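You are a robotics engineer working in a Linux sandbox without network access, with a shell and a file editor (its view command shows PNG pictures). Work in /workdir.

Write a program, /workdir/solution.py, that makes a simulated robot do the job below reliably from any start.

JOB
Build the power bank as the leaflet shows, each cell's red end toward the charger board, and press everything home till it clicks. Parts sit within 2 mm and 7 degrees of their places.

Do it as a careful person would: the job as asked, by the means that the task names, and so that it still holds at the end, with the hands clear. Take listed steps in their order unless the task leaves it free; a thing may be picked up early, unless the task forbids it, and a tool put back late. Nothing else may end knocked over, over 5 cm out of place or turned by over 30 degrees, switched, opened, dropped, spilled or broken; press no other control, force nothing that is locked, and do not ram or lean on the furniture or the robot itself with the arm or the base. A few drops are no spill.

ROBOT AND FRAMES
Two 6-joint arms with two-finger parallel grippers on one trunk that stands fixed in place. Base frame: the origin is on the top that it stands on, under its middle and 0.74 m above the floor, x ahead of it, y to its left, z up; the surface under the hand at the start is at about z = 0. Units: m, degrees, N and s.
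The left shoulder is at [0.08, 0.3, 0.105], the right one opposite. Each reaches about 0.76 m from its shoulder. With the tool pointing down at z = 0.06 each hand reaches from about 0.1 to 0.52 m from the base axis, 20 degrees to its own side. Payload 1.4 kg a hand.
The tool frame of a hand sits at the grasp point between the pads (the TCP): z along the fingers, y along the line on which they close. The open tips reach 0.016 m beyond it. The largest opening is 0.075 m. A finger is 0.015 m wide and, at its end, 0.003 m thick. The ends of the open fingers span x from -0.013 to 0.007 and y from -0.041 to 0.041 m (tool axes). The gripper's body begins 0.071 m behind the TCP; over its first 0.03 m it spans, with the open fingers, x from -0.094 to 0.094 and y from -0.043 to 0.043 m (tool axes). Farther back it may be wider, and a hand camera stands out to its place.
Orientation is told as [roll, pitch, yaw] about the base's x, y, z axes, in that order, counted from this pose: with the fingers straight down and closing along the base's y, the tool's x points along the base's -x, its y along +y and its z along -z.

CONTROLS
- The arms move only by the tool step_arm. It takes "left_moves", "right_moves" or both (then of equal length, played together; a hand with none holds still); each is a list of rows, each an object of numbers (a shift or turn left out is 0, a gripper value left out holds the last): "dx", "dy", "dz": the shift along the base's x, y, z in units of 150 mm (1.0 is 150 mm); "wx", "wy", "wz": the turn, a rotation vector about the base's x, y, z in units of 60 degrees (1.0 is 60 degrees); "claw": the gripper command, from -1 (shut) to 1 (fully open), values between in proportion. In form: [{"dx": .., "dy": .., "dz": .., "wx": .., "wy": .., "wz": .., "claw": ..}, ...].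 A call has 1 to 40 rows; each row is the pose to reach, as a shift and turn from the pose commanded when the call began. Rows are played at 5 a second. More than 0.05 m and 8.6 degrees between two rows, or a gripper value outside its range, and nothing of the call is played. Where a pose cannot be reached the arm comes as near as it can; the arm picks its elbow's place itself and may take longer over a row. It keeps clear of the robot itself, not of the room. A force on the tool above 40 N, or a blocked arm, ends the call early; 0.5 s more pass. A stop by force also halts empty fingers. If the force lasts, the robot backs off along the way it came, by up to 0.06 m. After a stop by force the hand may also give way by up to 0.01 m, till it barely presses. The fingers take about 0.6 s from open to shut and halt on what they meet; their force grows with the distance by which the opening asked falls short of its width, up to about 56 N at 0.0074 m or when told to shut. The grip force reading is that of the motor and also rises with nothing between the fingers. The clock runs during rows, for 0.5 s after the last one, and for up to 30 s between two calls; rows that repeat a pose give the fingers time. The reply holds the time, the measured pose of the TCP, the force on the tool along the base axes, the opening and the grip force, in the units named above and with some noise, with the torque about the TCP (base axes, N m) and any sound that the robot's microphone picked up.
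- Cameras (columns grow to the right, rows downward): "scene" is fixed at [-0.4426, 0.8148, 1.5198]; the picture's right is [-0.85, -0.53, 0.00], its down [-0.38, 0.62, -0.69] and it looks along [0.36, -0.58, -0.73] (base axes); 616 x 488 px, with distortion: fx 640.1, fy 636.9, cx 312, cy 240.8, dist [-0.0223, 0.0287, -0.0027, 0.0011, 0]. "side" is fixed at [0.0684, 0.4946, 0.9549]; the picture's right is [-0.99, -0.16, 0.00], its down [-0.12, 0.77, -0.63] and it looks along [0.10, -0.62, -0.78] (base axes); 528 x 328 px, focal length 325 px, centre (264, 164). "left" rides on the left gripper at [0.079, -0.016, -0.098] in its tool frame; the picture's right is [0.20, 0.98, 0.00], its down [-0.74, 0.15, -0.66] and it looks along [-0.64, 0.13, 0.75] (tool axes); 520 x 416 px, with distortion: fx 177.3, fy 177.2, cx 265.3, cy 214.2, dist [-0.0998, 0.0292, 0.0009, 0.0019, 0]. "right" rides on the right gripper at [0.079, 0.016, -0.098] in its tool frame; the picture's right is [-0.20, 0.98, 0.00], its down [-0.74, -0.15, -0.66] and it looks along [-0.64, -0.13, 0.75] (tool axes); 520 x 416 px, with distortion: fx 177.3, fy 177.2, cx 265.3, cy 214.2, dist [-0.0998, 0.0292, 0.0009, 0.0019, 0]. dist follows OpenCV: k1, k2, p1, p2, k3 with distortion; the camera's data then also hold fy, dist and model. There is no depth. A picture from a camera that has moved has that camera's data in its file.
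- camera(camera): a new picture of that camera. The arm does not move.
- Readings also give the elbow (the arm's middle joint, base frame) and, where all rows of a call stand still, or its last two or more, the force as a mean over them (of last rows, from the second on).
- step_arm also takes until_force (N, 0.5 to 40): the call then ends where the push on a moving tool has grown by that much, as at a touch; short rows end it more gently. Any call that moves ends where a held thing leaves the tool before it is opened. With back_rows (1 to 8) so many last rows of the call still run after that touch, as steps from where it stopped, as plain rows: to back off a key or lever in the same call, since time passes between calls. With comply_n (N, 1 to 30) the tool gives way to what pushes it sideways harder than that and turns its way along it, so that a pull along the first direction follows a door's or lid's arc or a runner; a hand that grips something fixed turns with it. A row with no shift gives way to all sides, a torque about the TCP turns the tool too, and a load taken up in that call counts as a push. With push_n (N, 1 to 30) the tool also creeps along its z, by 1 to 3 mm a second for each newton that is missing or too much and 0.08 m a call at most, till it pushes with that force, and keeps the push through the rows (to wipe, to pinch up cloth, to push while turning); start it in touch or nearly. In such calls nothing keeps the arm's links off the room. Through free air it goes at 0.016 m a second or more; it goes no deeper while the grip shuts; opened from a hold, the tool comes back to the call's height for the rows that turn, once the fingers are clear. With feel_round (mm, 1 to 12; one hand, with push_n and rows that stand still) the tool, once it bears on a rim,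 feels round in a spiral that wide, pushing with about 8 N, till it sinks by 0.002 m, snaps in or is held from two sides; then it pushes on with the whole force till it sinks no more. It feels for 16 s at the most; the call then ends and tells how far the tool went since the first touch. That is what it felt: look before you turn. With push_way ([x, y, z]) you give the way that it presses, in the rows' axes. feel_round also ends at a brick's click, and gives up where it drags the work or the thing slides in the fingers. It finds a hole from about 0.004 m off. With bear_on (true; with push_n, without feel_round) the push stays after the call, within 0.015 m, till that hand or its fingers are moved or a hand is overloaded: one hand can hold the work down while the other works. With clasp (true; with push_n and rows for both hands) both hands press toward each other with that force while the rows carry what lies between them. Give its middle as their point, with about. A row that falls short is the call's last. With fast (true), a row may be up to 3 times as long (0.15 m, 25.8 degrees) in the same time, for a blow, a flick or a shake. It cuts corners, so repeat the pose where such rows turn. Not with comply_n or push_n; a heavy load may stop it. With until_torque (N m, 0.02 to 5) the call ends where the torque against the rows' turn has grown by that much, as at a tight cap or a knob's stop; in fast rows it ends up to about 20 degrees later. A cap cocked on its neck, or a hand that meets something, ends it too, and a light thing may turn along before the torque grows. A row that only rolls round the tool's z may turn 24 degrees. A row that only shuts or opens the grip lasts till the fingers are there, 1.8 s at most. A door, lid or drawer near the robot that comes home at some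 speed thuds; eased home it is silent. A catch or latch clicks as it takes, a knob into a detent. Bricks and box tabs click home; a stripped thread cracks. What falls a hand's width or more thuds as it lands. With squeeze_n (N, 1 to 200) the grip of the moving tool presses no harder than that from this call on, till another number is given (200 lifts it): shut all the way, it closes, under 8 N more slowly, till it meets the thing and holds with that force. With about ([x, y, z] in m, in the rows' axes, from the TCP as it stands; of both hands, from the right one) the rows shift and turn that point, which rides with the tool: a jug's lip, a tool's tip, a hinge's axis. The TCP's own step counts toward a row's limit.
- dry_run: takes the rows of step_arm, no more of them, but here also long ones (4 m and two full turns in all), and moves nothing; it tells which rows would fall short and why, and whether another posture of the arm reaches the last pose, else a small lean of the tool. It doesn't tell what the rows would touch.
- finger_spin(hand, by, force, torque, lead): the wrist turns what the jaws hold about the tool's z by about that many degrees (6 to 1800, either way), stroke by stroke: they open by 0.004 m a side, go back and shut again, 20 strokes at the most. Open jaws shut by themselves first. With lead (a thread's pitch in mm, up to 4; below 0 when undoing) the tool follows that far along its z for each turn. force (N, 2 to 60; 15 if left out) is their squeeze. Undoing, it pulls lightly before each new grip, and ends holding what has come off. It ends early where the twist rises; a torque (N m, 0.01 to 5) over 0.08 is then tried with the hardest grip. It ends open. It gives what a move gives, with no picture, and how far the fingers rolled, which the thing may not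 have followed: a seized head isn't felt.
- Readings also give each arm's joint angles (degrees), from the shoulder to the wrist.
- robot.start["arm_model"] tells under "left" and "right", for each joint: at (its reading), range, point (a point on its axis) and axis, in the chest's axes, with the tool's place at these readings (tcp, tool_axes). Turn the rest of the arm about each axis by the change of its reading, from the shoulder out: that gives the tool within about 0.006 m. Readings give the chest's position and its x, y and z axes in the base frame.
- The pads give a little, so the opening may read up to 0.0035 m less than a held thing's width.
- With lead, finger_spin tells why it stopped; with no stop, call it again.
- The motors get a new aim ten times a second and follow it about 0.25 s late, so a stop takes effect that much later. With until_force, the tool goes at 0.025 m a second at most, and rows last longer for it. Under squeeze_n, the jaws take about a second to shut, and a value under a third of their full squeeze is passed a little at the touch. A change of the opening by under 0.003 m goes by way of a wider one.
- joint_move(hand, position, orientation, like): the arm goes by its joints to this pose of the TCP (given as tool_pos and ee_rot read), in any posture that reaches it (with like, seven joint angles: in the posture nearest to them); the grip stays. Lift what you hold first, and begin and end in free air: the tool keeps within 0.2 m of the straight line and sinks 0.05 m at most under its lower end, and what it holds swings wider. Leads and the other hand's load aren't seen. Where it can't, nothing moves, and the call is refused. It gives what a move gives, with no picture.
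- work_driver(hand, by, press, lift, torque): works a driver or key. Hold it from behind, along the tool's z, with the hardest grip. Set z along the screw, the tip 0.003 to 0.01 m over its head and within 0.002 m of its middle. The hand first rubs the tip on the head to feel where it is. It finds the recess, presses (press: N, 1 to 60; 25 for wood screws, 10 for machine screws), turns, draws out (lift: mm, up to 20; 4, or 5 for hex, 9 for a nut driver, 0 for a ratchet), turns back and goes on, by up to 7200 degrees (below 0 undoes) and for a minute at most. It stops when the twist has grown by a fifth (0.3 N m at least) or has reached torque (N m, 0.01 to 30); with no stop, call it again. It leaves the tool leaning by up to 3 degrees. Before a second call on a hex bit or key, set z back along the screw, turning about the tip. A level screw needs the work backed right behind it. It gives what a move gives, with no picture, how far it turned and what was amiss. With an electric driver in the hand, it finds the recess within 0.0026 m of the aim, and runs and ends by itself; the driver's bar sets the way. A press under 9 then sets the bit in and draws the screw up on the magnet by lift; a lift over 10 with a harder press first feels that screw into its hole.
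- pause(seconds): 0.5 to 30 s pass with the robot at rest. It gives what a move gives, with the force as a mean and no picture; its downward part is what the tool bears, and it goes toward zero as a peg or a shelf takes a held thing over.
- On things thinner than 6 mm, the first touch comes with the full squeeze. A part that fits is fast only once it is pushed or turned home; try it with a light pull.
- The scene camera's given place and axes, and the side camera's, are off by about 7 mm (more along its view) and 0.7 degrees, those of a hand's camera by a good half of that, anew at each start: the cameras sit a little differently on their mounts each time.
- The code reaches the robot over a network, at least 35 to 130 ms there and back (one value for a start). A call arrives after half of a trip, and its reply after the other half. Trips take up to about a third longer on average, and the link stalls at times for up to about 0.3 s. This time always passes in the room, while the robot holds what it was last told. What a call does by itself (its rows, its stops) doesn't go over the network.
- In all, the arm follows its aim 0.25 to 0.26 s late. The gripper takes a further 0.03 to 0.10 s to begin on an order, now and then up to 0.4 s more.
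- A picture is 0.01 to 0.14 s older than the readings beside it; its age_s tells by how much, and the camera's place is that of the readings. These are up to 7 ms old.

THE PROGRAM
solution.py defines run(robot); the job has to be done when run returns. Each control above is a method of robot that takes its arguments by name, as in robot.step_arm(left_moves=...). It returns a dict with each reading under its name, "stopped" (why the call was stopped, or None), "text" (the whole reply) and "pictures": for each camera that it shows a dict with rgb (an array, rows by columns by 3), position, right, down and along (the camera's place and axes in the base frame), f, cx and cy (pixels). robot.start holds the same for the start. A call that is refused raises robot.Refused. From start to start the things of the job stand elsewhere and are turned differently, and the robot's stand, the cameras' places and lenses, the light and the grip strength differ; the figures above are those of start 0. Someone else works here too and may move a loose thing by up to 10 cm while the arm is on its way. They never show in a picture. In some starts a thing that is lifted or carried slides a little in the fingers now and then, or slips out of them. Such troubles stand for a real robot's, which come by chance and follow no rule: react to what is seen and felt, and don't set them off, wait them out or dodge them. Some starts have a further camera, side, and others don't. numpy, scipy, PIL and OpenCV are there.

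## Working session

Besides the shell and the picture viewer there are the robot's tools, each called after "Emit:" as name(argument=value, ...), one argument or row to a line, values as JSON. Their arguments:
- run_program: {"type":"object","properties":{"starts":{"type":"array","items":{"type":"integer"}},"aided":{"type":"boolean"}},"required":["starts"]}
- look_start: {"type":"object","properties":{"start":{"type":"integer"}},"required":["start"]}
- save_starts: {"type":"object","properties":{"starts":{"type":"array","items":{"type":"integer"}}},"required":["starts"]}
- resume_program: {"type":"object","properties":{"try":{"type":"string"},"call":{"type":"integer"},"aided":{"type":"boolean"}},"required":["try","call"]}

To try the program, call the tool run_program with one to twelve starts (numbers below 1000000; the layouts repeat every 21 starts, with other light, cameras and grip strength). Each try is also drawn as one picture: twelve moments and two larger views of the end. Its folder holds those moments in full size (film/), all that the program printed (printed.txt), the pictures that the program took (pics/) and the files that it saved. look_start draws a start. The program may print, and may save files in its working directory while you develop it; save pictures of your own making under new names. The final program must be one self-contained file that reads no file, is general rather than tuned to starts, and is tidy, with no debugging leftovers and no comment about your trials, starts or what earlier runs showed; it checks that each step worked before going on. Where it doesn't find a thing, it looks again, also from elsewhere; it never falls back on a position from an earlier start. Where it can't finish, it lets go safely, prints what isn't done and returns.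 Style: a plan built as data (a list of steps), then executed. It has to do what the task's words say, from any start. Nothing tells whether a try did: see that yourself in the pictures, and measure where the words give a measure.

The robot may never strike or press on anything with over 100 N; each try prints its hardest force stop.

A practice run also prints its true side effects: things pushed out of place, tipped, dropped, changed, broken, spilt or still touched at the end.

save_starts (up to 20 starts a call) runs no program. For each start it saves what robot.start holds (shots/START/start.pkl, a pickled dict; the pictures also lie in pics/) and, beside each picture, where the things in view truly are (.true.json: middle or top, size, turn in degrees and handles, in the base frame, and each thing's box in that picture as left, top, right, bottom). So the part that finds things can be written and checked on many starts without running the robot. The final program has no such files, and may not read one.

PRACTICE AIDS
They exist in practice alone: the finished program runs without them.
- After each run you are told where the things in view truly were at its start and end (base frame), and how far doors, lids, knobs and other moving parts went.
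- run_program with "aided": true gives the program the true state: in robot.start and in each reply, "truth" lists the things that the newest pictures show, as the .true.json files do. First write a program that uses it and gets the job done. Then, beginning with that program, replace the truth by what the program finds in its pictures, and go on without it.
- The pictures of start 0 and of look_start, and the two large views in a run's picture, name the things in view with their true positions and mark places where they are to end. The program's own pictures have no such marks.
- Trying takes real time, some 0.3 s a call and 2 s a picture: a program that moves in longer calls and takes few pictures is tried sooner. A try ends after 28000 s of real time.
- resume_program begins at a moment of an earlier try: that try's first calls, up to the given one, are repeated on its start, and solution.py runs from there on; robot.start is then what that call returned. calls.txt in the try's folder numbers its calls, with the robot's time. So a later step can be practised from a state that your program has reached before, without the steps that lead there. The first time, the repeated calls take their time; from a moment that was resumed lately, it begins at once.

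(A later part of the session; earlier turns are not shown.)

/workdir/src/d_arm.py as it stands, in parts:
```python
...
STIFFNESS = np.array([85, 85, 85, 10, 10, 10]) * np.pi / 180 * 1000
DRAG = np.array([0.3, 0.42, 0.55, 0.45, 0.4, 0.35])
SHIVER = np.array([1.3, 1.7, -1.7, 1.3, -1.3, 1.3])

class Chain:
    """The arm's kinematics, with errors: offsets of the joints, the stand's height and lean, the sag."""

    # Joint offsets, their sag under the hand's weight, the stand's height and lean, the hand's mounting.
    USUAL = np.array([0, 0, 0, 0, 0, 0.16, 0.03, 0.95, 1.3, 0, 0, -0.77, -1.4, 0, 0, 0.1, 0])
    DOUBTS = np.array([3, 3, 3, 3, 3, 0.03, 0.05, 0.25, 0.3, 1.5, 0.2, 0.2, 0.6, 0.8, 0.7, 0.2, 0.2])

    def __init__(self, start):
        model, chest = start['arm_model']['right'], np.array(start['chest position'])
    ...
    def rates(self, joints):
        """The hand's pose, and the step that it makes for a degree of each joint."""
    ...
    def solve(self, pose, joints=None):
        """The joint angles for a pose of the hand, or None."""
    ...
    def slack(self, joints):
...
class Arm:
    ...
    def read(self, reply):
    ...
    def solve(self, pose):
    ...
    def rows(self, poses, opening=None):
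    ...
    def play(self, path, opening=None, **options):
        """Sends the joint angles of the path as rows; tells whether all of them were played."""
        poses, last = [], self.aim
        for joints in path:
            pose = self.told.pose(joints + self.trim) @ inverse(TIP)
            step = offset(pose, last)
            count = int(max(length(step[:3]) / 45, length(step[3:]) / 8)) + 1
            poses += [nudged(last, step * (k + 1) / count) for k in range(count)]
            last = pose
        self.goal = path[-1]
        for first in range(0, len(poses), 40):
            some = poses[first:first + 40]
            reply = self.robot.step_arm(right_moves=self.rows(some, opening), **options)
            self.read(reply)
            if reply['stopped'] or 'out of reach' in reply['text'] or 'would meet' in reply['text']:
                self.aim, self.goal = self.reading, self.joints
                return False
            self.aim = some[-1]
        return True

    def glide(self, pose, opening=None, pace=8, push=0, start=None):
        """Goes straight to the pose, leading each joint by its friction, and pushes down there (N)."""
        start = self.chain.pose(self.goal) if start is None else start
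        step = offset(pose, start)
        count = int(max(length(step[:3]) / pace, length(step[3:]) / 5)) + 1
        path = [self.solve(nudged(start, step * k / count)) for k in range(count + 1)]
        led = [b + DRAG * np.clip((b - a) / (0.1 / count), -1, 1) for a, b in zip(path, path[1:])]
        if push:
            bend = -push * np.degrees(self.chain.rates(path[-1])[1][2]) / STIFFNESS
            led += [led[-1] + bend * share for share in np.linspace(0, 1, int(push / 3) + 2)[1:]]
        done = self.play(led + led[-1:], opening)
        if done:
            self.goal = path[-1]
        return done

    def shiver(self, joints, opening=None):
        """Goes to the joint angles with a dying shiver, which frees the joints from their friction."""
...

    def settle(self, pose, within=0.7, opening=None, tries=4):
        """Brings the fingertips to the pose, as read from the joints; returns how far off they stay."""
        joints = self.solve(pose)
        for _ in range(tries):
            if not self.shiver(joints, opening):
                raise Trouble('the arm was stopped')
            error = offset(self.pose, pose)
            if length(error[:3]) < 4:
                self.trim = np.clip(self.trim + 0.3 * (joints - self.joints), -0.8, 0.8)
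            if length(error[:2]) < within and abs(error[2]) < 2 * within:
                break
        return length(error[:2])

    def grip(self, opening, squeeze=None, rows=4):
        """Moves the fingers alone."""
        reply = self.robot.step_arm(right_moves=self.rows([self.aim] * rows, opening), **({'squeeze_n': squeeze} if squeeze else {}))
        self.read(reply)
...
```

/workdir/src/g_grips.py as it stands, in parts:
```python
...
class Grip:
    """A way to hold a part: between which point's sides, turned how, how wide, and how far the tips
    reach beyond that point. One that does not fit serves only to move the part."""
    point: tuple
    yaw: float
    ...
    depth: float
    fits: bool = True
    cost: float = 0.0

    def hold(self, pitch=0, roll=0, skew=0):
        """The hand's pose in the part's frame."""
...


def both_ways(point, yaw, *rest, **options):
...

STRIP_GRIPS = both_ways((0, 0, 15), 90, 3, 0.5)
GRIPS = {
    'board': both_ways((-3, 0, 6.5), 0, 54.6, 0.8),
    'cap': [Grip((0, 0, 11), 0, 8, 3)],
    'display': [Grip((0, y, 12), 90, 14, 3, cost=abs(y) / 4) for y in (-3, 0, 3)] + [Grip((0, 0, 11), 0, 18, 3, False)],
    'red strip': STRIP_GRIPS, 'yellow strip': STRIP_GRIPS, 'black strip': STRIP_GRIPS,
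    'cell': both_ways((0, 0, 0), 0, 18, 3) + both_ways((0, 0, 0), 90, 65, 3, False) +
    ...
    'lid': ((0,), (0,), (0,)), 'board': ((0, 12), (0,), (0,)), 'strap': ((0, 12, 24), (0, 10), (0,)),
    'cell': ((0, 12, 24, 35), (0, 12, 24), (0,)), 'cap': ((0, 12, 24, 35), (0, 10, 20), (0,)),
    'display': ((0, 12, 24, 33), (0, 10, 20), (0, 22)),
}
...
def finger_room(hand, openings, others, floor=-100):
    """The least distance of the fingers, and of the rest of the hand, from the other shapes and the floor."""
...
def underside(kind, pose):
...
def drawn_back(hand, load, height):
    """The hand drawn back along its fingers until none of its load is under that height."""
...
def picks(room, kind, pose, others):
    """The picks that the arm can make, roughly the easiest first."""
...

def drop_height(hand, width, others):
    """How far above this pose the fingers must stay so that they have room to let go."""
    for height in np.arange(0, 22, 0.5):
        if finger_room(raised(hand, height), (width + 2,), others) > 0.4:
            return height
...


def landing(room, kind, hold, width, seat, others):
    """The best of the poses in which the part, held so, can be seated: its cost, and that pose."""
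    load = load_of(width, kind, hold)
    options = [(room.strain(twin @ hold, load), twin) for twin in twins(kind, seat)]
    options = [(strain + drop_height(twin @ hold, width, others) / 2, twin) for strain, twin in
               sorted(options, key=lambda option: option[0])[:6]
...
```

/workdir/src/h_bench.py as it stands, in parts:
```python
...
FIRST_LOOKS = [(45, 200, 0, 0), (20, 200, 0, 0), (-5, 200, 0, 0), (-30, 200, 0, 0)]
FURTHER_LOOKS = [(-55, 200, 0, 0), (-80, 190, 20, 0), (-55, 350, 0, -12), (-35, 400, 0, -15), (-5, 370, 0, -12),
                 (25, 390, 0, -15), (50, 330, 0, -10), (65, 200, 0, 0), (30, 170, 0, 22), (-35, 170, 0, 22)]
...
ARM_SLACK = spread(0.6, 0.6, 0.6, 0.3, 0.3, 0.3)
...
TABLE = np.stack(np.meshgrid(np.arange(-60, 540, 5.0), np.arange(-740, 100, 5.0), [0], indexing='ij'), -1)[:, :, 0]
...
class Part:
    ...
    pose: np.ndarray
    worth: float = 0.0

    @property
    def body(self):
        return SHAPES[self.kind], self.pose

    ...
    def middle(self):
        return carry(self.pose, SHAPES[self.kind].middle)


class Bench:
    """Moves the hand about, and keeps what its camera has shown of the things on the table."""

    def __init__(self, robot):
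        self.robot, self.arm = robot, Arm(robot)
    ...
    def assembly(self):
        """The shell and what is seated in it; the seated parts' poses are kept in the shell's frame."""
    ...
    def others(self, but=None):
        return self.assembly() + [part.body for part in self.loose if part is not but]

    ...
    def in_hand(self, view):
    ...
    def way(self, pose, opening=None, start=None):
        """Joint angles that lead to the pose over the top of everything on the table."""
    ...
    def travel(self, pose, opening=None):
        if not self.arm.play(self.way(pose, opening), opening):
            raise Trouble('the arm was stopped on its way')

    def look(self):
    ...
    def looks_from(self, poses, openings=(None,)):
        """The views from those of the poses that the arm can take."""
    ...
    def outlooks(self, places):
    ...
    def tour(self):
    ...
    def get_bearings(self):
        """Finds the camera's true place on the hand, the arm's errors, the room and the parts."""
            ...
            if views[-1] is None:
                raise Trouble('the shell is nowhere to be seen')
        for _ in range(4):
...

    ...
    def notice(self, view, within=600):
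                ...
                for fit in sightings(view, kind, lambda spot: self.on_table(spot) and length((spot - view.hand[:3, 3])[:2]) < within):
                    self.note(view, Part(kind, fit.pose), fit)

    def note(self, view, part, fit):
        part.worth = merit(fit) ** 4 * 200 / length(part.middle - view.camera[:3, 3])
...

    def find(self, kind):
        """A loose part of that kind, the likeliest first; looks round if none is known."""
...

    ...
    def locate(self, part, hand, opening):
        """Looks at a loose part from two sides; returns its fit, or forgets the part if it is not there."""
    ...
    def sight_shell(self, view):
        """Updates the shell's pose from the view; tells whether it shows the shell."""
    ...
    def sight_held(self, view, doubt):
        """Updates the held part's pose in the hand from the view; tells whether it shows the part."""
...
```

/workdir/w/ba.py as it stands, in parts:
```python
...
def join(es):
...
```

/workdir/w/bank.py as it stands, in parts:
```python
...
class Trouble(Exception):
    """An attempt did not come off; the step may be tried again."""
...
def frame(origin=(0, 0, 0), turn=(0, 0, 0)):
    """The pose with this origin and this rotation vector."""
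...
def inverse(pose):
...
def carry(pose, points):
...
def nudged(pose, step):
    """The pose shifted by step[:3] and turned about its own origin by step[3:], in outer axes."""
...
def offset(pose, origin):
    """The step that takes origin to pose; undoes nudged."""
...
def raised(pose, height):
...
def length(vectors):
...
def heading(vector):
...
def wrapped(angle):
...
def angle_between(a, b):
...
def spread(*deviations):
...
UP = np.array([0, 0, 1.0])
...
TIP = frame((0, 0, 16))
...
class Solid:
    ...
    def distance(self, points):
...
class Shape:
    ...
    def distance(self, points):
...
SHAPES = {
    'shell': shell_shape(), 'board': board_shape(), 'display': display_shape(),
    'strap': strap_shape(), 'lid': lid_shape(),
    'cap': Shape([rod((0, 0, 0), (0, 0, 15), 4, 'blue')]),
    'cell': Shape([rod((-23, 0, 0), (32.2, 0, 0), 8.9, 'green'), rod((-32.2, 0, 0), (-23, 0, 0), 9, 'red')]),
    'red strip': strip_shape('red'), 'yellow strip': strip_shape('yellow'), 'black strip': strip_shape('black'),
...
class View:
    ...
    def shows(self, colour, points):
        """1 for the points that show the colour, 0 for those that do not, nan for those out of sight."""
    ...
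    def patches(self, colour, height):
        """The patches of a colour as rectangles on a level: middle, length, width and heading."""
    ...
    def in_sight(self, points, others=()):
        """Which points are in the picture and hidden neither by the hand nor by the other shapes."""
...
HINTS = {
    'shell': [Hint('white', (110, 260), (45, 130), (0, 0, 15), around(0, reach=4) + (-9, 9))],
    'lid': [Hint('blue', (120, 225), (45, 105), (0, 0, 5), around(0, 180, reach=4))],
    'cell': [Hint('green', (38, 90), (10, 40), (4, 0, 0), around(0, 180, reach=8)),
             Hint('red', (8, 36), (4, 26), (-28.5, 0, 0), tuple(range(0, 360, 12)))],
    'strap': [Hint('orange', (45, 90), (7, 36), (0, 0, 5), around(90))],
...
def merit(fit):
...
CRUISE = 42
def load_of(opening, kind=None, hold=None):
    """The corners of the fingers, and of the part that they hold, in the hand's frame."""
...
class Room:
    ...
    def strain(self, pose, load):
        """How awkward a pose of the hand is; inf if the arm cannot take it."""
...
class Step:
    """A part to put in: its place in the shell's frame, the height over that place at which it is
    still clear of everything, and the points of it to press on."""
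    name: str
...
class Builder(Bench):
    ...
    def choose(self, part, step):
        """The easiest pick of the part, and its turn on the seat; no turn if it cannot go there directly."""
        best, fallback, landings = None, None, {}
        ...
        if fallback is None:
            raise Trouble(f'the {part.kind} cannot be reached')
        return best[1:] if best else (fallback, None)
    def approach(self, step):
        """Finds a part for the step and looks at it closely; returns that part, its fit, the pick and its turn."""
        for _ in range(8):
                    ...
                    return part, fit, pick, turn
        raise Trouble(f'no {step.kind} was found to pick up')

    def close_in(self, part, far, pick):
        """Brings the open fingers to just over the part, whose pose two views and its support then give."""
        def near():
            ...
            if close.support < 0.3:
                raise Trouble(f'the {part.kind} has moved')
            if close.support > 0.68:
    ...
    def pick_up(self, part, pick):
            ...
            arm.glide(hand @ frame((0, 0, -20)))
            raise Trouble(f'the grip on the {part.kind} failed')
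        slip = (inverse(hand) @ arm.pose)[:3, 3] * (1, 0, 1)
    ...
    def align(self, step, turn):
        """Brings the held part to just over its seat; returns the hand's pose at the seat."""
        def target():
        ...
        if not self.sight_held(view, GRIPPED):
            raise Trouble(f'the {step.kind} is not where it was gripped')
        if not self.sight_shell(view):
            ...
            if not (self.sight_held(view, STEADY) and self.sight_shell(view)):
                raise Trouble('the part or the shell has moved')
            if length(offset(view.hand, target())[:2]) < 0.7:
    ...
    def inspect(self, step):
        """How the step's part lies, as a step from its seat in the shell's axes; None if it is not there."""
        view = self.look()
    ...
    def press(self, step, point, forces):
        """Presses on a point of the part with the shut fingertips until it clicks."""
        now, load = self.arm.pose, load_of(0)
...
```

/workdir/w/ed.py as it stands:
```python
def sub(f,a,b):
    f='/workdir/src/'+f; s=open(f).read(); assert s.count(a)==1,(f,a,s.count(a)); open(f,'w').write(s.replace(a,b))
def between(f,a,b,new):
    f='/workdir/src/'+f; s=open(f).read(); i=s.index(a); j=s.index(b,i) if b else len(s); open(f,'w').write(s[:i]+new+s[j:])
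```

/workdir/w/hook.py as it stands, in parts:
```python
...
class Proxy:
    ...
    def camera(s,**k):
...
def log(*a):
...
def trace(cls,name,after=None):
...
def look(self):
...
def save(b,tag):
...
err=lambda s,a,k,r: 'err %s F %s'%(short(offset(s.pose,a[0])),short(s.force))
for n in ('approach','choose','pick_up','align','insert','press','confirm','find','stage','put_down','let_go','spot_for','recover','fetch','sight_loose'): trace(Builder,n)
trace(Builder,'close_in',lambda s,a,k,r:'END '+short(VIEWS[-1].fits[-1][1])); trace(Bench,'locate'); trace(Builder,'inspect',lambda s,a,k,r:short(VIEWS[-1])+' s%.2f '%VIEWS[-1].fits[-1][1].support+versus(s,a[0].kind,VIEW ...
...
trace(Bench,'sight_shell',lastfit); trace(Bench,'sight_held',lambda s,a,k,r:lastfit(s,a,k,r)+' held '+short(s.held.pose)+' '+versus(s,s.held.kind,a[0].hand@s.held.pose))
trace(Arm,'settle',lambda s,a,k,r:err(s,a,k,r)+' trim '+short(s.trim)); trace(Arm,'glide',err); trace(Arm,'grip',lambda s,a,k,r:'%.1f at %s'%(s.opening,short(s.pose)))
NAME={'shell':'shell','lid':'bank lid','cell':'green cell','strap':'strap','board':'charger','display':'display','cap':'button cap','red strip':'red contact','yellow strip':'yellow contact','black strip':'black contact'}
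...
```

Emit:
run_program(
  starts=[15,17],
  aided=true,
)

```text
start 15: the program ran to its end; ended at 309 s after 127 calls; force stops 0; side effects: none; picture: runs/033_start15/film.png
truly, at the start (base frame, m): white bank shell middle [0.29, -0.206, 0.012], turned -89.0 degrees; red contact strip middle [0.339, -0.027, 0.014], turned 3.0 degrees; yellow contact strip middle [0.385, -0.025, 0.014], turned 3.0 degrees; black contact strip middle [0.431, -0.022, 0.014], turned 3.0 degrees; charger board middle [0.251, -0.007, 0.018], turned -87.0 degrees; level display middle [0.194, -0.151, 0.008], turned -171.0 degrees; blue button cap middle [0.473, -0.053, 0.008], turned 88.0 degrees; round green cell middle [0.17, -0.569, 0.009], turned 134.0 degrees; round green cell middle [0.155, -0.05, 0.009], turned 82.0 degrees; round green cell middle [0.311, -0.322, 0.009], turned -145.0 degrees; round green cell middle [0.192, -0.31, 0.009], turned -151.0 degrees; round green cell middle [0.491, -0.402, 0.009], turned 110.0 degrees; round green cell middle [0.489, -0.52, 0.009], turned -102.0 degrees; orange cell strap middle [0.271, -0.546, 0.013], turned -110.0 degrees; orange cell strap middle [0.366, -0.579, 0.013], turned -110.0 degrees; blue bank lid middle [0.415, -0.217, 0.019], turned -112.0 degrees
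truly, at the end (base frame, m): white bank shell middle [0.29, -0.206, 0.012], turned -89.0 degrees; red contact strip middle [0.339, -0.027, 0.014], turned 3.0 degrees; yellow contact strip middle [0.385, -0.025, 0.014], turned 3.0 degrees; black contact strip middle [0.431, -0.022, 0.014], turned 3.0 degrees; charger board middle [0.251, -0.007, 0.018], turned -87.0 degrees; level display middle [0.194, -0.151, 0.008], turned -171.0 degrees; blue button cap middle [0.473, -0.053, 0.008], turned 88.0 degrees; round green cell middle [0.17, -0.569, 0.009], turned 134.0 degrees; round green cell middle [0.155, -0.05, 0.009], turned 82.0 degrees; round green cell middle [0.311, -0.322, 0.009], turned -145.0 degrees; round green cell middle [0.192, -0.31, 0.009], turned -151.0 degrees; orange cell strap middle [0.271, -0.546, 0.013], turned -110.0 degrees; orange cell strap middle [0.366, -0.579, 0.013], turned -110.0 degrees; blue bank lid middle [0.415, -0.217, 0.019], turned -112.0 degrees; black parts rest middle [0.331, -0.028, 0.007], turned -87.0 degrees; teal back cover middle [0.42, 0.34, 0.018], turned -90.0 degrees
Traceback (most recent call last):
  File "/workdir/w/hook.py", line 97, in run
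    try: f(robot)
         ~^^^^^^^
  File "solution.py", line 14, in run
    a.glide(raised(T,22),20); a.settle(raised(T,22),.5,tries=2); e0=offset(a.pose,raised(T,22))
                              ~~~~~~~~^^^^^^^^^^^^^^^^^^^^^^^^^
  File "/workdir/w/hook.py", line 42, in g
    try: r=f(self,*a,**k)
           ~^^^^^^^^^^^^^
  File "/workdir/w/bank.py", line 792, in settle
    raise Trouble('the arm was stopped')
bank.Trouble: the arm was stopped

calls 127 sim 309 real 179 cpu 2

start 17: the program ran to its end; ended at 305 s after 122 calls; force stops 0; side effects: none; picture: runs/033_start17/film.png
truly, at the start (base frame, m): white bank shell middle [0.266, -0.328, 0.012], turned -82.0 degrees; red contact strip middle [0.337, -0.143, 0.014], turned -4.0 degrees; yellow contact strip middle [0.383, -0.147, 0.014], turned -4.0 degrees; black contact strip middle [0.429, -0.15, 0.014], turned -4.0 degrees; charger board middle [0.253, -0.112, 0.018], turned -94.0 degrees; level display middle [0.301, -0.041, 0.008], turned 9.0 degrees; blue button cap middle [0.428, -0.031, 0.008], turned -155.0 degrees; round green cell middle [0.477, -0.489, 0.012], turned -128.0 degrees; round green cell middle [0.147, -0.424, 0.009], turned -89.0 degrees; round green cell middle [0.39, -0.476, 0.016], turned -33.0 degrees; round green cell middle [0.169, -0.34, 0.009], turned -142.0 degrees; round green cell middle [0.493, -0.59, 0.009], turned 94.0 degrees; round green cell middle [0.133, -0.519, 0.009], turned -65.0 degrees; orange cell strap middle [0.307, -0.644, 0.013], turned -92.0 degrees; orange cell strap middle [0.407, -0.647, 0.013], turned -92.0 degrees; blue bank lid middle [0.392, -0.332, 0.019], turned -98.0 degrees
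truly, at the end (base frame, m): white bank shell middle [0.266, -0.328, 0.012], turned -82.0 degrees; red contact strip middle [0.337, -0.143, 0.014], turned -4.0 degrees; yellow contact strip middle [0.383, -0.147, 0.014], turned -4.0 degrees; black contact strip middle [0.429, -0.15, 0.014], turned -4.0 degrees; charger board middle [0.253, -0.112, 0.018], turned -94.0 degrees; level display middle [0.301, -0.041, 0.008], turned 9.0 degrees; blue button cap middle [0.428, -0.031, 0.008], turned -155.0 degrees; round green cell middle [0.477, -0.489, 0.012], turned -128.0 degrees; round green cell middle [0.147, -0.424, 0.009], turned -89.0 degrees; round green cell middle [0.39, -0.476, 0.016], turned -33.0 degrees; round green cell middle [0.169, -0.34, 0.009], turned -142.0 degrees; round green cell middle [0.493, -0.59, 0.009], turned 94.0 degrees; orange cell strap middle [0.307, -0.644, 0.013], turned -92.0 degrees; orange cell strap middle [0.407, -0.647, 0.013], turned -92.0 degrees; blue bank lid middle [0.392, -0.332, 0.019], turned -98.0 degrees; sim card middle [0.42, 0.023, 0.013], turned -90.0 degrees
Traceback (most recent call last):
  File "/workdir/w/hook.py", line 97, in run
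    try: f(robot)
         ~^^^^^^^
  File "solution.py", line 14, in run
    a.glide(raised(T,22),20); a.settle(raised(T,22),.5,tries=2); e0=offset(a.pose,raised(T,22))
                              ~~~~~~~~^^^^^^^^^^^^^^^^^^^^^^^^^
  File "/workdir/w/hook.py", line 42, in g
    try: r=f(self,*a,**k)
           ~^^^^^^^^^^^^^
  File "/workdir/w/bank.py", line 792, in settle
    raise Trouble('the arm was stopped')
bank.Trouble: the arm was stopped

calls 122 sim 304 real 174 cpu 2
```

```bash
cd /workdir; for m in A B C D E F; do for r in runs/033_*; do grep RES $r/log.txt | grep " $m " | cut -d' ' -f4- | sed -E 's/ +/ /g'; done; echo; done
```

```text
150 A [ 0.08 0.17 -0.21] [-0.23 0.96 -0.61] [-0.04 0.67 -1.52] [-0.07 0.29 -0.1 ]
230 A [ 0.17 -0.02 -0.58] [-0.87 0.24 0.03] [-0.99 0.63 -2.17] [-0.1 0.11 0.2 ]
300 A [ 0.34 0.24 -0.27] [ 0.11 0.29 -0.96] [ 0.03 0.38 -2.46] [-0.1 0.06 -0. ]
380 A [-0.75 0.5 -0.69] [-0.24 0.25 -1.99] [ 0.45 -0.18 -2.09] [ 0.15 0.08 -0.2 ]
440 A [-0.03 0.2 0.39] [ 0.58 0.31 -2.26] [-0.46 0.66 -2.05] [-0.31 0.34 -0. ]
150 A [-0.47 0. -0.32] [-0.4 0.38 -0.2 ] [-0.61 -0.07 -0.51] [-0. 0.11 -0.1 ]
230 A [-0.29 -0.35 -0.28] [-1.04 -0.24 0.23] [-1.3 -0.08 -1.16] [-0.01 0.16 -0.2 ]
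300 A [ 0.72 0.17 -0.56] [0.25 0.45 0.74] [-0.88 0.54 -1.75] [-0.12 0.16 -0. ]
380 A [-1.05 -0.18 -0.88] [ 0.43 -0.05 0.83] [-0.49 -0.34 -2.47] [-0.03 -0. -0.1 ]
440 A [-0.44 -0.24 1.1 ] [0.54 0.56 0.25] [ 0.05 0.76 -2.85] [-0.18 0.17 0.1 ]

150 B [-0.28 -0.16 0.08] [-0.36 -0.17 0.98] [-0.19 -0.33 1.19] [-0.03 0.2 -0.2 ]
230 B [ 0.06 0.22 -0.17] [ 0.01 -0.24 -0.17] [ 0.01 -0.24 -0.17] [ 0.09 -0. -0. ]
300 B [-0.2 -0.36 0.53] [-0.37 -0.13 0.34] [-0.28 0.36 0.34] [ 0.01 -0.02 -0.2 ]
380 B [ 0.87 -0.37 -0.28] [0.32 0.3 0.2 ] [ 0.2 0.47 -0.09] [ 0.02 0.13 -0.1 ]
150 B [0.35 0.07 0.2 ] [-0.88 -0.18 0.19] [-0.79 -0.22 0.19] [-0.04 0.2 -0. ]
230 B [ 0.18 0.03 -0.17] [ 0.24 0.35 -0.26] [ 0.33 0.3 -0.16] [ 0.22 -0.04 -0.1 ]
300 B [-0.08 0.31 -0.16] [0.44 0.41 1.14] [0.51 0.2 1.04] [-0.09 -0.03 0.1 ]
380 B [-0.96 0.48 -0.18] [1.82 0.22 2.03] [1.4 0.07 1.63] [ 0.22 -0.31 0.1 ]

150 C [0.06 0.48 0.29] [-0.85 0.13 -0.71] [-0.74 -0.45 -0.71] [-0. 0.11 -0.1 ]
230 C [ 0.07 0.41 -0.48] [-0.34 0.18 -0.47] [-0.37 0.32 -0.47] [ 0.04 0.08 -0. ]
300 C [ 0.26 0.36 -0.46] [ 0.09 -0.03 -0.36] [ 0.01 0.09 -0.36] [-0.07 -0.13 0.1 ]
380 C [-0.32 0.18 -0.78] [-0.77 -0.63 -1.78] [-0.6 -0.49 -1.48] [-0.02 0.22 -0.1 ]
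150 C [-0. -0.55 0.49] [-1.55 -0.26 -0.42] [-1.26 0.15 -0.41] [-0.1 0.08 0.1 ]
230 C [ 0.22 -0.13 -0.07] [-0.37 -0.29 -0.07] [-0.28 -0.34 -0.07] [-0.05 0.03 -0. ]
300 C [0.43 0.15 0.23] [-0.01 0.02 0.74] [-0.08 0.13 0.74] [ 0.04 -0.21 -0. ]
380 C [ 0.07 -0.01 -0.27] [-0.07 -0.18 -0.07] [ 0.12 -0.49 0.53] [ 0.01 -0.09 -0.1 ]

150 D [-0.03 -0.01 0.68] [0.9 0.12 0.31] [0.77 0.38 0.2 ] [-0.03 -0.11 -0. ]
230 D [-0.46 -0.49 -0.38] [-0.19 0.04 -0.38] [-0.24 -0.05 -0.38] [-0.23 0.15 -0.2 ]
300 D [0.72 0.29 0.23] [0.59 0.54 0.13] [0.61 0.13 0.04] [ 0.12 -0.09 0. ]
380 D [ 0.93 -0.09 0.72] [ 0.09 -0.05 -1.98] [ 0.09 -0.05 -1.88] [-0.03 -0. -0. ]
150 D [-0.3 0.09 -0.01] [0.21 0.14 0.49] [0.32 0.11 0.5 ] [-0.07 -0.01 0.1 ]
230 D [-0.22 0.1 0.12] [ 0.36 -0.06 0.82] [ 0.4 -0.19 0.82] [-0.22 -0.07 -0.1 ]
300 D [ 0.11 -0.21 0.04] [0.39 0.14 0.74] [ 0.34 -0.15 0.74] [ 0.01 -0.01 0.1 ]
380 D [0.15 0.4 0.33] [0.46 0.02 0.82] [ 0.56 -0.25 0.92] [ 0.01 -0.09 -0. ]

150 E [ 0.32 -0.25 -0.21] [-0.78 -0.02 -0.01] [-0.69 -0.37 -0.01] [-0.06 -0.02 -0.2 ]
230 E [0.18 0.19 0.11] [-0.49 -0.29 0.63] [-0.6 0.12 0.63] [ 0.09 -0.01 -0. ]
300 E [ 0.77 -0.02 0.03] [ 1.19 -0.19 2.54] [ 1.42 -0.15 1.94] [-0.02 -0.41 -0. ]
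380 E [-0.02 -1.4 -0.27] [0.34 0.88 2.23] [0.13 1.41 2.32] [ 0.05 -0.18 0.2 ]
150 E [-0. -0.36 -0.4 ] [-0.15 -0.02 -0.2 ] [-0.15 -0.02 -0.2 ] [ 0.03 0.02 -0. ]
230 E [ 0.24 -0.09 0.32] [ 0.74 -0.17 0.64] [ 0.72 -0.37 0.54] [ 0.31 0.01 -0. ]
300 E [ 0.83 -0.74 -0.27] [-0.15 -0.26 1.24] [-0.2 -0.55 1.14] [ 0.05 -0.21 0.1 ]
380 E [0.56 0.12 0.52] [ 0.08 -0.15 0.93] [ 0.08 -0.15 0.93] [-0.04 -0.22 0.1 ]

150 F [ 0.06 -0.46 0.39] [-2.05 -0.82 -1.42] [-1.33 -0.87 -1.21] [-0.03 0.2 -0.1 ]
230 F [-0.25 -0.12 0.52] [-2.07 -1.06 -1.47] [-1.96 -0.64 -1.07] [-0.09 0.11 -0.1 ]
300 F [ 0.4 -0.05 -0.07] [-0.23 -0.92 -1.26] [-0.27 -1.05 -1.26] [ 0.06 0.29 -0.1 ]
380 F [ 0.16 -0.49 0.12] [-1.41 0.18 -2.49] [-0.8 -0.21 -1.89] [-0.15 0.26 0.1 ]
150 F [ 0.16 -0.18 -0.2 ] [-2.1 0.01 -1.63] [-1.98 -0.25 -1.52] [-0.2 0.35 -0. ]
230 F [ 0.33 -0.34 0.13] [-0.65 -0.7 -1.36] [-0.63 -1.06 -0.96] [-0.06 0.25 -0. ]
300 F [ 0.2 0.18 -0.37] [-2.33 -0.08 -0.76] [-1.99 0.55 -0.85] [-0.02 0.18 0.1 ]
380 F [-0.18 -0.46 -0.88] [-2.12 -0.38 -3.08] [-1.69 -0.68 -2.68] [-0.15 0.26 -0. ]
```

```bash
cd /workdir; grep -h '!!' runs/033_*/log.txt | cut -c1-600; tail -n 22 runs/033_start15/log.txt | head -8 | cut -c1-250
```

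```text
[127 309s]    !! None ['right hand out of reach, approached as far as the arm can: row 1 (row 1: joint 4 at its end (1 is at the shoulder); short by 0.007 m and 1.0 degrees)']
[122 304s]    !! None ['right hand out of reach, approached as far as the arm can: row 1 (row 1: joint 4 at its end (1 is at the shoulder); short by 0.007 m and 1.0 degrees)']
[118 290s] RES 380 F [ 0.16 -0.49  0.12] [-1.41  0.18 -2.49] [-0.8  -0.21 -1.89] [-0.15  0.26  0.1 ]
[120 294s] glide P(397.0,-17.1,77.0 h-80.0 t0.0) 20  -> True err [ 2.41 -1.14  3.92  0.66 -0.68 -0.61] F [1.47 1.11 1.  ]
[122 300s] settle P(397.0,-17.1,77.0 h-80.0 t0.0) 0.50 tries=2 -> 0.21 err [-0.15  0.14  0.39  0.19 -0.26 -0.1 ] F [ 0.7  0.1 -0.2] trim [ 0.04 -0.02 -0.11  0.04 -0.07 -0.07]
[124 304s] grip 10 15  -> None 11.0 at P(396.2,-16.9,52.9 h-80.0 t0.5)
[124 304s] RES 440 A [-0.03  0.2   0.39] [ 0.58  0.31 -2.26] [-0.46  0.66 -2.05] [-0.31  0.34 -0.  ]
[125 305s] glide P(397.0,-17.1,77.0 h-80.0 t0.0) 20  -> True err [-1.29 -1.03 -1.7  -0.05 -0.01 -0.1 ] F [-1.3 -2.9 -1. ]
[127 309s]    !! None ['right hand out of reach, approached as far as the arm can: row 1 (row 1: joint 4 at its end (1 is at the shoulder); short by 0.007 m and 1.0 degrees)']
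[127 309s] settle P(397.0,-17.1,77.0 h-80.0 t0.0) 0.50 tries=2 TROUBLE the arm was stopped
```

```bash
cd /workdir
cat > w/e1.py <<'EOF'
from ed import *
sub('d_arm.py',"""            pose = self.told.pose(joints + self.trim) @ inverse(TIP)
            step =""","""            pose = self.told.pose(np.clip(joints + self.trim, *(self.told.limits + (0.3, -0.3)).T)) @ inverse(TIP)
            step =""")
between('d_arm.py','    def glide(','    def settle(','''    def glide(self, pose, opening=None, pace=8, push=0, shake=0):
        """Goes straight to the pose, leading each joint by its friction; there it pushes down (N) or shakes."""
        start = self.chain.pose(self.goal)
        step = offset(pose, start)
        count = int(max(length(step[:3]) / pace, length(step[3:]) / 5)) + 1
        path = [self.solve(nudged(start, step * k / count)) for k in range(count + 1)]
        led = [b + DRAG * np.clip((b - a) / (0.1 / count), -1, 1) for a, b in zip(path, path[1:])]
        end = shivering(path[-1], shake) if shake else led[-1:] * 3 + path[-1:]
        self.play(led + end, opening)

    def push(self, pose, force):
        """Aims so far under the pose that the fingertips press down there with about that force (N)."""
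        joints = self.solve(pose)
        bent = joints - force * np.degrees(self.chain.rates(joints)[1][2]) / STIFFNESS
        self.play([(self.goal + bent) / 2, bent, bent])

''')
sub('d_arm.py',"""            if not self.shiver(joints, opening):
                raise Trouble('the arm was stopped')
""","""            self.play(shivering(joints), opening)
""")
sub('d_arm.py','''class Chain:''','''def shivering(joints, size=1.0):
    """A dying shiver about the joint angles, which frees the joints from their friction."""
    return [joints + SHIVER * share * (-1) ** k for k, share in enumerate(np.linspace(size, 0, round(12 * size)))]


class Chain:''')
sub('d_arm.py','''"""Sends the joint angles of the path as rows; tells whether all of them were played."""''','''"""Sends the joint angles of the path as rows."""''')
sub('d_arm.py',"""                return False
            self.aim = some[-1]
        return True
""","""                raise Trouble(reply['stopped'] or 'a pose is out of reach')
            self.aim = some[-1]
""")
between('d_arm.py','    def grip(',None,'''    def grip(self, opening, squeeze=None):
        """Moves the fingers alone."""
        self.play([self.goal] * 4, opening, **({'squeeze_n': squeeze} if squeeze else {}))


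''')
sub('h_bench.py',"""        if not self.arm.play(self.way(pose, opening), opening):
            raise Trouble('the arm was stopped on its way')
""","""        self.arm.play(self.way(pose, opening), opening)
""")
between('h_bench.py','    def note(','    def find(','''    def note(self, part):
        """Adds the part to the loose ones, unless one that was seen better lies in its place."""
        rivals = [old for old in self.loose if old.overlaps(part)]
        if all(part.worth > old.worth * (0.7 if old.kind == part.kind else 1) for old in rivals):
            self.loose = [old for old in self.loose if old not in rivals] + [part]

''')
sub('h_bench.py',"""                    self.note(view, Part(kind, fit.pose), fit)
""","""                    self.note(Part(kind, fit.pose, merit(fit) ** 4 * 200 / length(fit.pose[:3, 3] - view.camera[:3, 3])))
""")
sub('h_bench.py',"""        return carry(self.pose, SHAPES[self.kind].middle)
""","""        return carry(self.pose, SHAPES[self.kind].middle)

    def overlaps(self, other):
        if other.kind == self.kind and length((other.middle - self.middle)[:2]) < 16:
            return True
        return any(SHAPES[a.kind].distance(carry(inverse(a.pose), b.middle)) < 3 for a, b in ((self, other), (other, self)))
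""")
sub('h_bench.py',"""    worth: float = 0.0

""","""    worth: float = 0.0
    tried: list = field(default_factory=list)

""")
sub('h_bench.py',"[part.body for part in self.loose if part is not but]","[part.body for part in self.loose if part is not but and part.worth > 0.2]")
sub('g_grips.py',"""    fits: bool = True
    cost: float = 0.0
""","""    fits: bool = True
    cost: float = 0.0
    slack: float = 4.0
""")
sub('g_grips.py',"""    reach beyond that point. One that does not fit serves only to move the part.""","""    reach beyond that point. One that does not fit serves only to move the part. To let go, the
    fingers open by the slack.""")
sub('g_grips.py',"STRIP_GRIPS = both_ways((0, 0, 15), 90, 3, 0.5)","STRIP_GRIPS = both_ways((0, 0, 15), 90, 3, 0.5)\nRED_STRIP_GRIPS = both_ways((0, 12, 15), 90, 3, 0.5) + both_ways((0, -12, 15), 90, 3, 0.5)")
sub('g_grips.py',"'red strip': STRIP_GRIPS,","'red strip': RED_STRIP_GRIPS,")
sub('g_grips.py',"both_ways((-3, 0, 6.5), 0, 54.6, 0.8)","both_ways((-3, 0, 6.5), 0, 54.6, 0.8, slack=2.4)")
sub('g_grips.py',"[Grip((0, 0, 11), 0, 8, 3)]","[Grip((0, 0, 11), 0, 8, 3, slack=3)]")
sub('g_grips.py',"cost=abs(y) / 4)","cost=abs(y) / 4, slack=2.6)")
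sub('g_grips.py',"def drop_height(hand, width, others):","def drop_height(hand, grip, others):")
sub('g_grips.py',"(width + 2,), others)","(grip.width, grip.width + grip.slack - 0.4), others)")
sub('g_grips.py',"def landing(room, kind, hold, width, seat, others):","def landing(room, kind, hold, grip, seat, others):")
sub('g_grips.py',"load_of(width, kind, hold)","load_of(grip.width, kind, hold)")
sub('g_grips.py',"drop_height(twin @ hold, width, others)","drop_height(twin @ hold, grip, others)")
sub('g_grips.py',"'cell': ((0, 12, 24, 35), (0, 12, 24), (0,)), 'cap': ((0, 12, 24, 35), (0, 10, 20), (0,)),\n    'display': ((0, 12, 24, 33), (0, 10, 20), (0, 22)),","'cell': ((0, 12, 24, 35), (0, 12, 24), (0,)), 'cap': ((0, 12, 24, 35), (0, 10), (0,)),\n    'display': ((0, 12, 24, 33), (0, 10), (0, 22)),")
EOF
cd w; python e1.py; cd ..
cat > src/i_work.py <<'EOF'
# ---------------------------------------------------------------- the work

GRIPPED = spread(0.5, 0.3, 0.6, 0.7, 1, 0.7)
STEADY = spread(0.2, 0.2, 0.25, 0.4, 0.5, 0.4)
SETTLED = spread(1.5, 1.5, 2, 4, 4, 4)
SQUEEZE = 15


@dataclass
class Step:
    """A part to put in: its place in the shell's frame, the height over that place at which it is
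    still clear of everything, the points of it to press on, and the forces (N) to try there."""
    name: str
    kind: str
    place: tuple
    clear: float
    presses: list
    forces: tuple


class Builder(Bench):
    def seat(self, step):
        return self.shell @ frame(step.place)

    def choose(self, part, step):
        """The easiest pick of the part, and its turn on the seat; no turn if it cannot go there directly."""
        best, fallback, landings = None, None, {}
        for count, pick in enumerate(picks(self.room, part.kind, part.pose, self.others(part))):
            pick.cost += 3 * sum(np.allclose(pick.reach, reach) for reach in part.tried)
            if fallback is None or pick.cost < fallback.cost:
                fallback = pick
            if pick.grip.fits:
                key = pick.hold.tobytes()
                if key not in landings:
                    landings[key] = landing(self.room, part.kind, pick.hold, pick.grip, self.seat(step), self.assembly())
                cost, pose = landings[key]
                if cost + pick.cost < (best[0] if best else fallback.cost + 14):
                    best = cost + pick.cost, pick, inverse(self.seat(step)) @ pose
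            if count > 30:
                break
        if fallback is None:
            part.worth /= 3
            raise Trouble(f'the {part.kind} cannot be reached')
        return best[1:] if best else (fallback, None)

    def approach(self, step):
        """Finds a part for the step and looks at it closely; returns that part, its fit, the pick and its turn."""
        for _ in range(8):
            part = self.find(step.kind)
            pick, turn = self.choose(part, step)
            if fit := self.locate(part, part.pose @ pick.reach, pick.opening):
                hand = part.pose @ pick.reach
                free = finger_room(hand, (pick.opening, pick.grip.width), self.others(part)) > 0.3
                if not free or self.room.strain(hand, load_of(pick.opening)) == np.inf:
                    pick, turn = self.choose(part, step)
                part.tried.append(pick.reach)
                return part, fit, pick, turn
        raise Trouble(f'no {step.kind} was found to pick up')

    def close_in(self, part, far, pick):
        """Brings the open fingers to just over the part, whose pose two views and its support then give."""
        def near():
            top = carry(part.pose, SHAPES[part.kind].corners)[:, 2].max()
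            return drawn_back(part.pose @ pick.reach, load_of(pick.opening), top + 7)

        self.travel(near() @ frame((0, 0, -12)), pick.opening)
        self.arm.glide(near(), shake=1)
        for _ in range(3):
            view = self.look()
            close = view.fit(SHAPES[part.kind], far.pose, far.doubt + ARM_SLACK * (1, 1, 0.1, 0, 0, 1), reach=3)
            if close.support < 0.3:
                raise Trouble(f'the {part.kind} has moved')
            if close.support > 0.68:
                part.pose = close.pose
            if length((inverse(view.hand) @ near())[:2, 3]) < 1.8:
                break
            self.arm.settle(near(), 1, tries=2)

    def pick_up(self, part, pick):
        arm, hand = self.arm, part.pose @ pick.reach
        arm.glide(hand, pace=6, shake=0.6 * (pick.opening > pick.grip.width + 7))
        if pick.grip.width < 6:
            arm.grip(pick.grip.width + 1.3, SQUEEZE)
        arm.grip(0, SQUEEZE)
        if not max(1.5, pick.grip.width - 4.5) < arm.opening < pick.grip.width + 2 + 10 * abs(pick.reach[2, 1]):
            arm.grip(pick.opening)
            raise Trouble(f'the grip on the {part.kind} failed')
        slip = (inverse(hand) @ arm.pose)[:3, 3] * (1, 0, 1)
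        self.loose.remove(part)
        self.held = Part(part.kind, inverse(pick.hold @ frame(slip)))
        self.grip = pick.grip
        arm.glide(raised(hand, 12))

    def bare_spots(self, radius):
        """Spots with that much bare table round them, the handiest first."""
        room = 5 * cv2.distanceTransform(np.pad(self.bare, 1).astype(np.uint8), cv2.DIST_L2, 5)[1:-1, 1:-1]
        for part in self.loose:
            room = np.minimum(room, SHAPES[part.kind].distance(carry(inverse(part.pose), TABLE + (0, 0, part.middle[2]))))
        room = np.minimum(room, SHAPES['shell'].distance(carry(inverse(self.shell), TABLE)))
        cost = (np.abs(length(TABLE - self.arm.chain.foot) - 250) / 60 + 2 * np.maximum(radius + 10 - room, 0) / 10)
        cost[(room < radius) | (TABLE[..., 1] > -20)] = np.inf
        while np.isfinite(cost.min()):
            spot = TABLE[np.unravel_index(cost.argmin(), cost.shape)]
            cost[length(TABLE - spot) < 25] = np.inf
            yield spot

    def footprint_is_bare(self, kind, pose):
        corners = carry(pose, SHAPES[kind].corners)[:, :2]
        outline = cv2.convexHull(np.rint((corners - TABLE[0, 0, :2])[:, ::-1] / 5).astype(np.int32))
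        under = cv2.dilate(cv2.fillConvexPoly(np.zeros(self.bare.shape, np.uint8), outline, 1), np.ones((5, 5)))
        return self.bare[under > 0].all()

    def resting_places(self, step):
        """Poses on the bare table for the held part, from which it can go to its seat directly."""
        kind, hold, load = self.held.kind, inverse(self.held.pose), self.load()
        narrow = np.ptp(SHAPES[kind].corners, axis=0)[:2].min() / 2
        for spot in itertools.islice(self.bare_spots(narrow + 12), 25):
            for turn in (90, -90, 65, -65, 115, -115, 0, 180, 35, -35, 145, -145):
                pose = frame(spot, (0, 0, heading(spot - self.arm.chain.foot) + turn))
                pose = raised(pose, 0.7 - underside(kind, pose))
                if (self.footprint_is_bare(kind, pose) and self.room.strain(pose @ hold, load) < 4 and
                        self.room.strain(drawn_back(pose @ hold, load, CRUISE), load) < 4 and
                        finger_room(pose @ hold, (min(self.grip.width + 10, 75),), self.others()) > 2):
                    with contextlib.suppress(Trouble):
                        if self.choose(Part(kind, pose), step)[1] is not None:
                            yield pose
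                            break

    def put_down(self, step):
        """Lays the held part on the table, so as to take it anew."""
        for pose in itertools.islice(self.resting_places(step), 4):
            kind = self.held.kind
            with contextlib.suppress(Unreachable):
                self.travel(raised(pose @ inverse(self.held.pose), CRUISE))
                view = self.look()
                self.sight_held(view, GRIPPED)
                under = carry(pose, SHAPES[kind].corners) * (1, 1, 0)
                shown = view.shows('table', under[view.in_sight(under, self.in_hand(view))])
                if not len(shown) or shown.mean() > 0.8:
                    hand = pose @ inverse(self.held.pose)
                    hand = raised(hand, max(0, 0.5 - finger_room(hand, (self.grip.width,), [], 0)))
                    self.arm.glide(hand)
                    self.let_go(hand, 10)
                    self.loose.append(Part(kind, pose, 20))
                    return
        raise Trouble('there is no room to lay the part down')

    def fetch(self, step):
        """Gets a part into the hand so that it can go to its seat; returns its turn there."""
        for _ in range(3):
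            part, far, pick, turn = self.approach(step)
            self.close_in(part, far, pick)
            self.pick_up(part, pick)
            if turn is not None:
                return turn
            self.put_down(step)
        raise Trouble(f'the {step.kind} cannot be turned to suit its seat')

    def find_shell(self):
        """Looks for the shell round where it was, and then all over the table."""
        for view in self.looks_from(self.tour()[::2] + self.outlooks(FIRST_LOOKS + FURTHER_LOOKS)):
            hint, = HINTS['shell']
            for middle, long, short, angle in view.patches(hint.colour, hint.anchor[2]):
                if hint.long[0] < long < hint.long[1] and hint.short[0] < short < hint.short[1]:
                    angle += 180 * (abs(wrapped(angle - heading(self.shell[:3, 0]))) > 90)
                    old, self.shell = self.shell, frame((*middle[:2], 0), (0, 0, angle))
                    if self.sight_shell(view):
                        return
                    self.shell = old
            if self.sight_shell(view):
                return
        raise Trouble('the shell is nowhere to be seen')

    def align(self, step, turn):
        """Brings the held part to just over its seat; returns the hand's pose at the seat."""
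        def target():
            return self.seat(step) @ turn @ inverse(self.held.pose)

        for _ in range(3):
            self.travel(raised(target(), 40 - underside(step.kind, self.seat(step))))
            view = self.look()
            if not self.sight_held(view, GRIPPED):
                raise Trouble(f'the {step.kind} is not where it was gripped')
            if self.sight_shell(view):
                break
            self.find_shell()
        self.arm.glide(raised(target(), step.clear), shake=1)
        for _ in range(5):
            view = self.look()
            if not (self.sight_held(view, STEADY) and self.sight_shell(view)):
                raise Trouble('the part or the shell has moved')
            if length(offset(view.hand, target())[:2]) < 0.6:
                break
            self.arm.settle(raised(target(), step.clear), 0.5, tries=2)
        return target()

    def lower(self, hand):
        """Lowers the held part in short stretches, shaking it in; tells whether it got there."""
        height = self.arm.pose[2, 3] - hand[2, 3]
        for rest in np.linspace(height, 0, int(abs(height) / 8) + 2)[1:]:
            for shake in (0.6, 1):
                self.arm.glide(raised(hand, rest), pace=4, shake=shake)
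                if self.arm.pose[2, 3] - hand[2, 3] < rest + 3:
                    break
            else:
                return False
        return True

    def let_go(self, hand, slack):
        self.arm.grip(self.grip.width + slack)
        self.held = None
        self.arm.glide(drawn_back(hand, self.load(), 36))

    def insert(self, step, turn):
        for _ in range(3):
            seated = self.align(step, turn)
            hand = raised(seated, drop_height(seated, self.grip, self.assembly()))
            if self.lower(hand):
                return self.let_go(hand, self.grip.slack)
            self.arm.glide(raised(seated, step.clear + 6))
        raise Trouble(f'the {step.kind} does not go in')

    def inspect(self, step):
        """How the step's part lies, as a step from its seat in the shell's axes; None if it is not there."""
        view = self.look()
        self.sight_shell(view)
        fit = view.fit(SHAPES[step.kind], self.seat(step), SETTLED, self.assembly())
        return offset(inverse(self.shell) @ fit.pose, frame(step.place)) if fit.support > 0.6 else None

    def press(self, step, point):
        """Presses on a point of the part with the shut fingertips until it clicks."""
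        now, load = self.arm.pose, load_of(0)
        hands = [self.seat(step) @ Grip(point, yaw, 0, -2).hold(pitch) for yaw in range(0, 360, 90) for pitch in (0, -12, 12, -24, 24)]
        costs = [self.room.strain(hand, load) + length(offset(hand, now)[3:]) / 60 + angle_between(hand[:3, 2], -UP) / 6 +
                 9 * (finger_room(hand, (0,), self.assembly()) < 0.3) for hand in hands]
        hand = hands[np.argmin(costs)]
        near = drawn_back(hand, load, hand[2, 3] + 8)
        if length(offset(near, now)[3:]) > 30:
            self.travel(drawn_back(hand, load, 36), 0)
        self.arm.glide(near, 0, shake=1)
        snaps = self.arm.snaps
        self.arm.glide(hand, pace=4)
        for force in step.forces:
            if self.arm.snaps > snaps:
                break
            self.arm.push(hand, force)
        self.arm.play([self.arm.solve(hand)])
        self.arm.glide(drawn_back(hand, load, 36))
        return self.arm.snaps > snaps

    def do(self, step):
        self.insert(step, self.fetch(step))
        self.inspect(step)
        for point in step.presses:
            if self.press(step, point):
                break
        self.inspect(step)
        self.seated.append(Part(step.kind, frame(step.place)))


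EOF
cat > src/j_plan.py <<'EOF'
# ---------------------------------------------------------------- the plan

GENTLY = (3, 5, 6.5, 8, 9.5, 11, 13, 15)
FIRMLY = (4, 8, 12, 16, 20, 24)


def make_plan():
    plan = [Step('charger board', 'board', (-73.7, 0, 8.4), 20, [(0, 3, 1.6)], FIRMLY),
            Step('button cap', 'cap', (-68.3, -11.3, 12.7), 9, [(0, 0, 15)], GENTLY),
            Step('display', 'display', (-73.6, 3, 9.6), 19, [(0, 0, 15.2)], GENTLY)]
    plan += [Step(kind, kind, (x, 0, 3.9), 24, [(0, 12, 17)], (4, 8, 12))
             for kind, x in (('red strip', -56), ('yellow strip', 14), ('black strip', 84))]
    plan += [Step(f'{lane} cell of the {row} row', 'cell', (x, y, 12.9), 24, [(0, 0, 9)], FIRMLY)
             for row, x in (('first', -21), ('second', 49)) for lane, y in (('middle', 0), ('right', -22.05), ('left', 22.05))]
    plan += [Step(f'{row} strap', 'strap', (x, 0, 17.7), 10, [(0, 0, 6)], FIRMLY) for row, x in (('first', -21), ('second', 49))]
    return plan + [Step('lid', 'lid', (0, 0, 21), 9, [(0, 0, 5.4), (-50, 0, 5.4), (60, 0, 5.4)], FIRMLY)]


def run(robot):
    builder = Builder(robot)
    builder.get_bearings()
    for step in make_plan():
        builder.do(step)
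EOF
python - <<'EOF'
import re
s=open('/workdir/w/hook.py').read()
s=s.replace("'recover','fetch','sight_loose')","'recover','fetch','sight_loose','lower','find_shell')")
s=s.replace("trace(Arm,'glide',err);","trace(Arm,'glide',err); trace(Arm,'push',err);")
s+='''
def report(b):
    """True state of everything in the shell."""
    truth=P[0].truth or []; sh=[t for t in truth if 'bank shell' in t['name']]
    if not sh: return 'no shell'
    sh=sh[0]; S=frame(1000*np.array(sh['centre'])-(0,0,12),(0,0,sh['yaw'])); out=['shell %s %s'%(sh['centre'],sh['yaw'])]
    for t in truth:
        p=carry(inverse(S),1000*np.array(t['centre']))
        if t is not sh and abs(p[0])<100 and abs(p[1])<40: out.append('%s(%.0f,%.0f,%.0f y%.0f t%.0f)'%(t['name'].split()[-1] if 'strip' not in t['name'] else t['name'].split()[0],*p,wrapped(t['yaw']-sh['yaw']),t['tilt']))
    return ' '.join(out)
def explore(b,first=0,last=99):
    for k,step in enumerate(make_plan()):
        if not first<=k<=last: continue
        try: b.do(step)
        except Trouble as e:
            log('STEP FAILED',step.name,e)
            if b.held: log('still holding'); save(b,k+1); return
            b.look()
        log('STATE',step.name,report(b)); save(b,k+1)
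'''
open('/workdir/w/hook.py','w').write(s)
EOF
sh w/mk.sh; cat w/plantest.py; cat > solution.py <<'EOF'
import sys; sys.path.insert(0,'/workdir/w')
from hook import *
@guarded
def run(robot):
    b=start(robot); b.get_bearings(); save(b,0); explore(b)
EOF
python -c "
import sys; sys.path.insert(0,'w'); import hook"
```

```text
from lay import *
NAME={'shell':'shell','lid':'bank lid','cell':'green cell','strap':'strap','board':'charger','display':'display','cap':'button cap','red strip':'red contact','yellow strip':'yellow contact','black strip':'black contact'}
SEATS=[('board',(-73.6,0,8.4)),('cap',(-68.4,-11.2,10)),('display',(-73.6,3,10)),('red strip',(-56,0,3.9)),('yellow strip',(14,0,3.9)),('black strip',(84,0,3.9))]+[('cell',(x,y,12.9)) for x in (-21,49) for y in (0,-22.05,22.05)]+[('strap',(x,0,17.7)) for x in (-21,49)]+[('lid',(0,0,21))]
def tp(kind,t):
    P=truth_pose(t)
    if kind=='cell': P[2,3]=1000*t['centre'][2]
    return P
for n in map(int,sys.argv[1:] or range(21)):
    s=pickle.load(open(f'shots/{n}/start.pkl','rb')); T=layout(n); ch=Chain(s); room=Room(ch); t0=time.time()
    dy={2:50,6:100,7:100,11:100,12:50,15:100,19:50,20:100}.get(n,0); dx=-50 if n in (2,19) else 0
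    room.wall=frame((300,-748+dy,0),(0,0,-90)); room.stand=frame((530+dx,-300+dy,0)); room.leaflets=np.r_[-260:170:10,340:700:10].astype(float)
    parts=[(k,tp(k,t)) for k in NAME for t in T if NAME[k] in t['name']]; shell=parts[0][1]; done=[(SHAPES['shell'],shell)]; parts=parts[1:]; out=[]
    for kind,xyz in SEATS:
        seat=shell@frame(xyz); mine=sorted([p for p in parts if p[0]==kind],key=lambda p:length(p[1][:2,3]-shell[:2,3]))
        if not mine: out.append(kind+':-'); continue
        p=mine[0]; parts=[x for x in parts if x is not p]; others=done+[(SHAPES[k],P) for k,P in parts]
        best=None; anyp=None
        for k,pk in enumerate(picks(room,kind,p[1],others)):
            if anyp is None or pk.cost<anyp.cost: anyp=pk
            if pk.grip.fits and (best is None or pk.cost<best[0]):
                c,tw=landing(room,kind,pk.hold,pk.grip.width,seat,done)
                if c<np.inf and (best is None or c+pk.cost<best[0]): best=(c+pk.cost,pk,tw)
            if k>40: break
        tl=lambda pk:round(angle_between(pk.reach[:3,2],-UP))
        if best: out.append('%s:%.0f/d%.0f%s'%(kind[:3],best[0],drop_height(best[2]@best[1].hold,best[1].grip.width,done),'/t%d'%tl(best[1]) if tl(best[1]) else ''))
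        else: out.append('%s:%s'%(kind[:3].upper(),'STAGE/t%d'%tl(anyp) if anyp else 'NONE%s'%p[1][:2,3].round()))
        done.append((SHAPES[kind],seat))
    print(n,'%.0fs'%(time.time()-t0),' '.join(out),flush=True)
```

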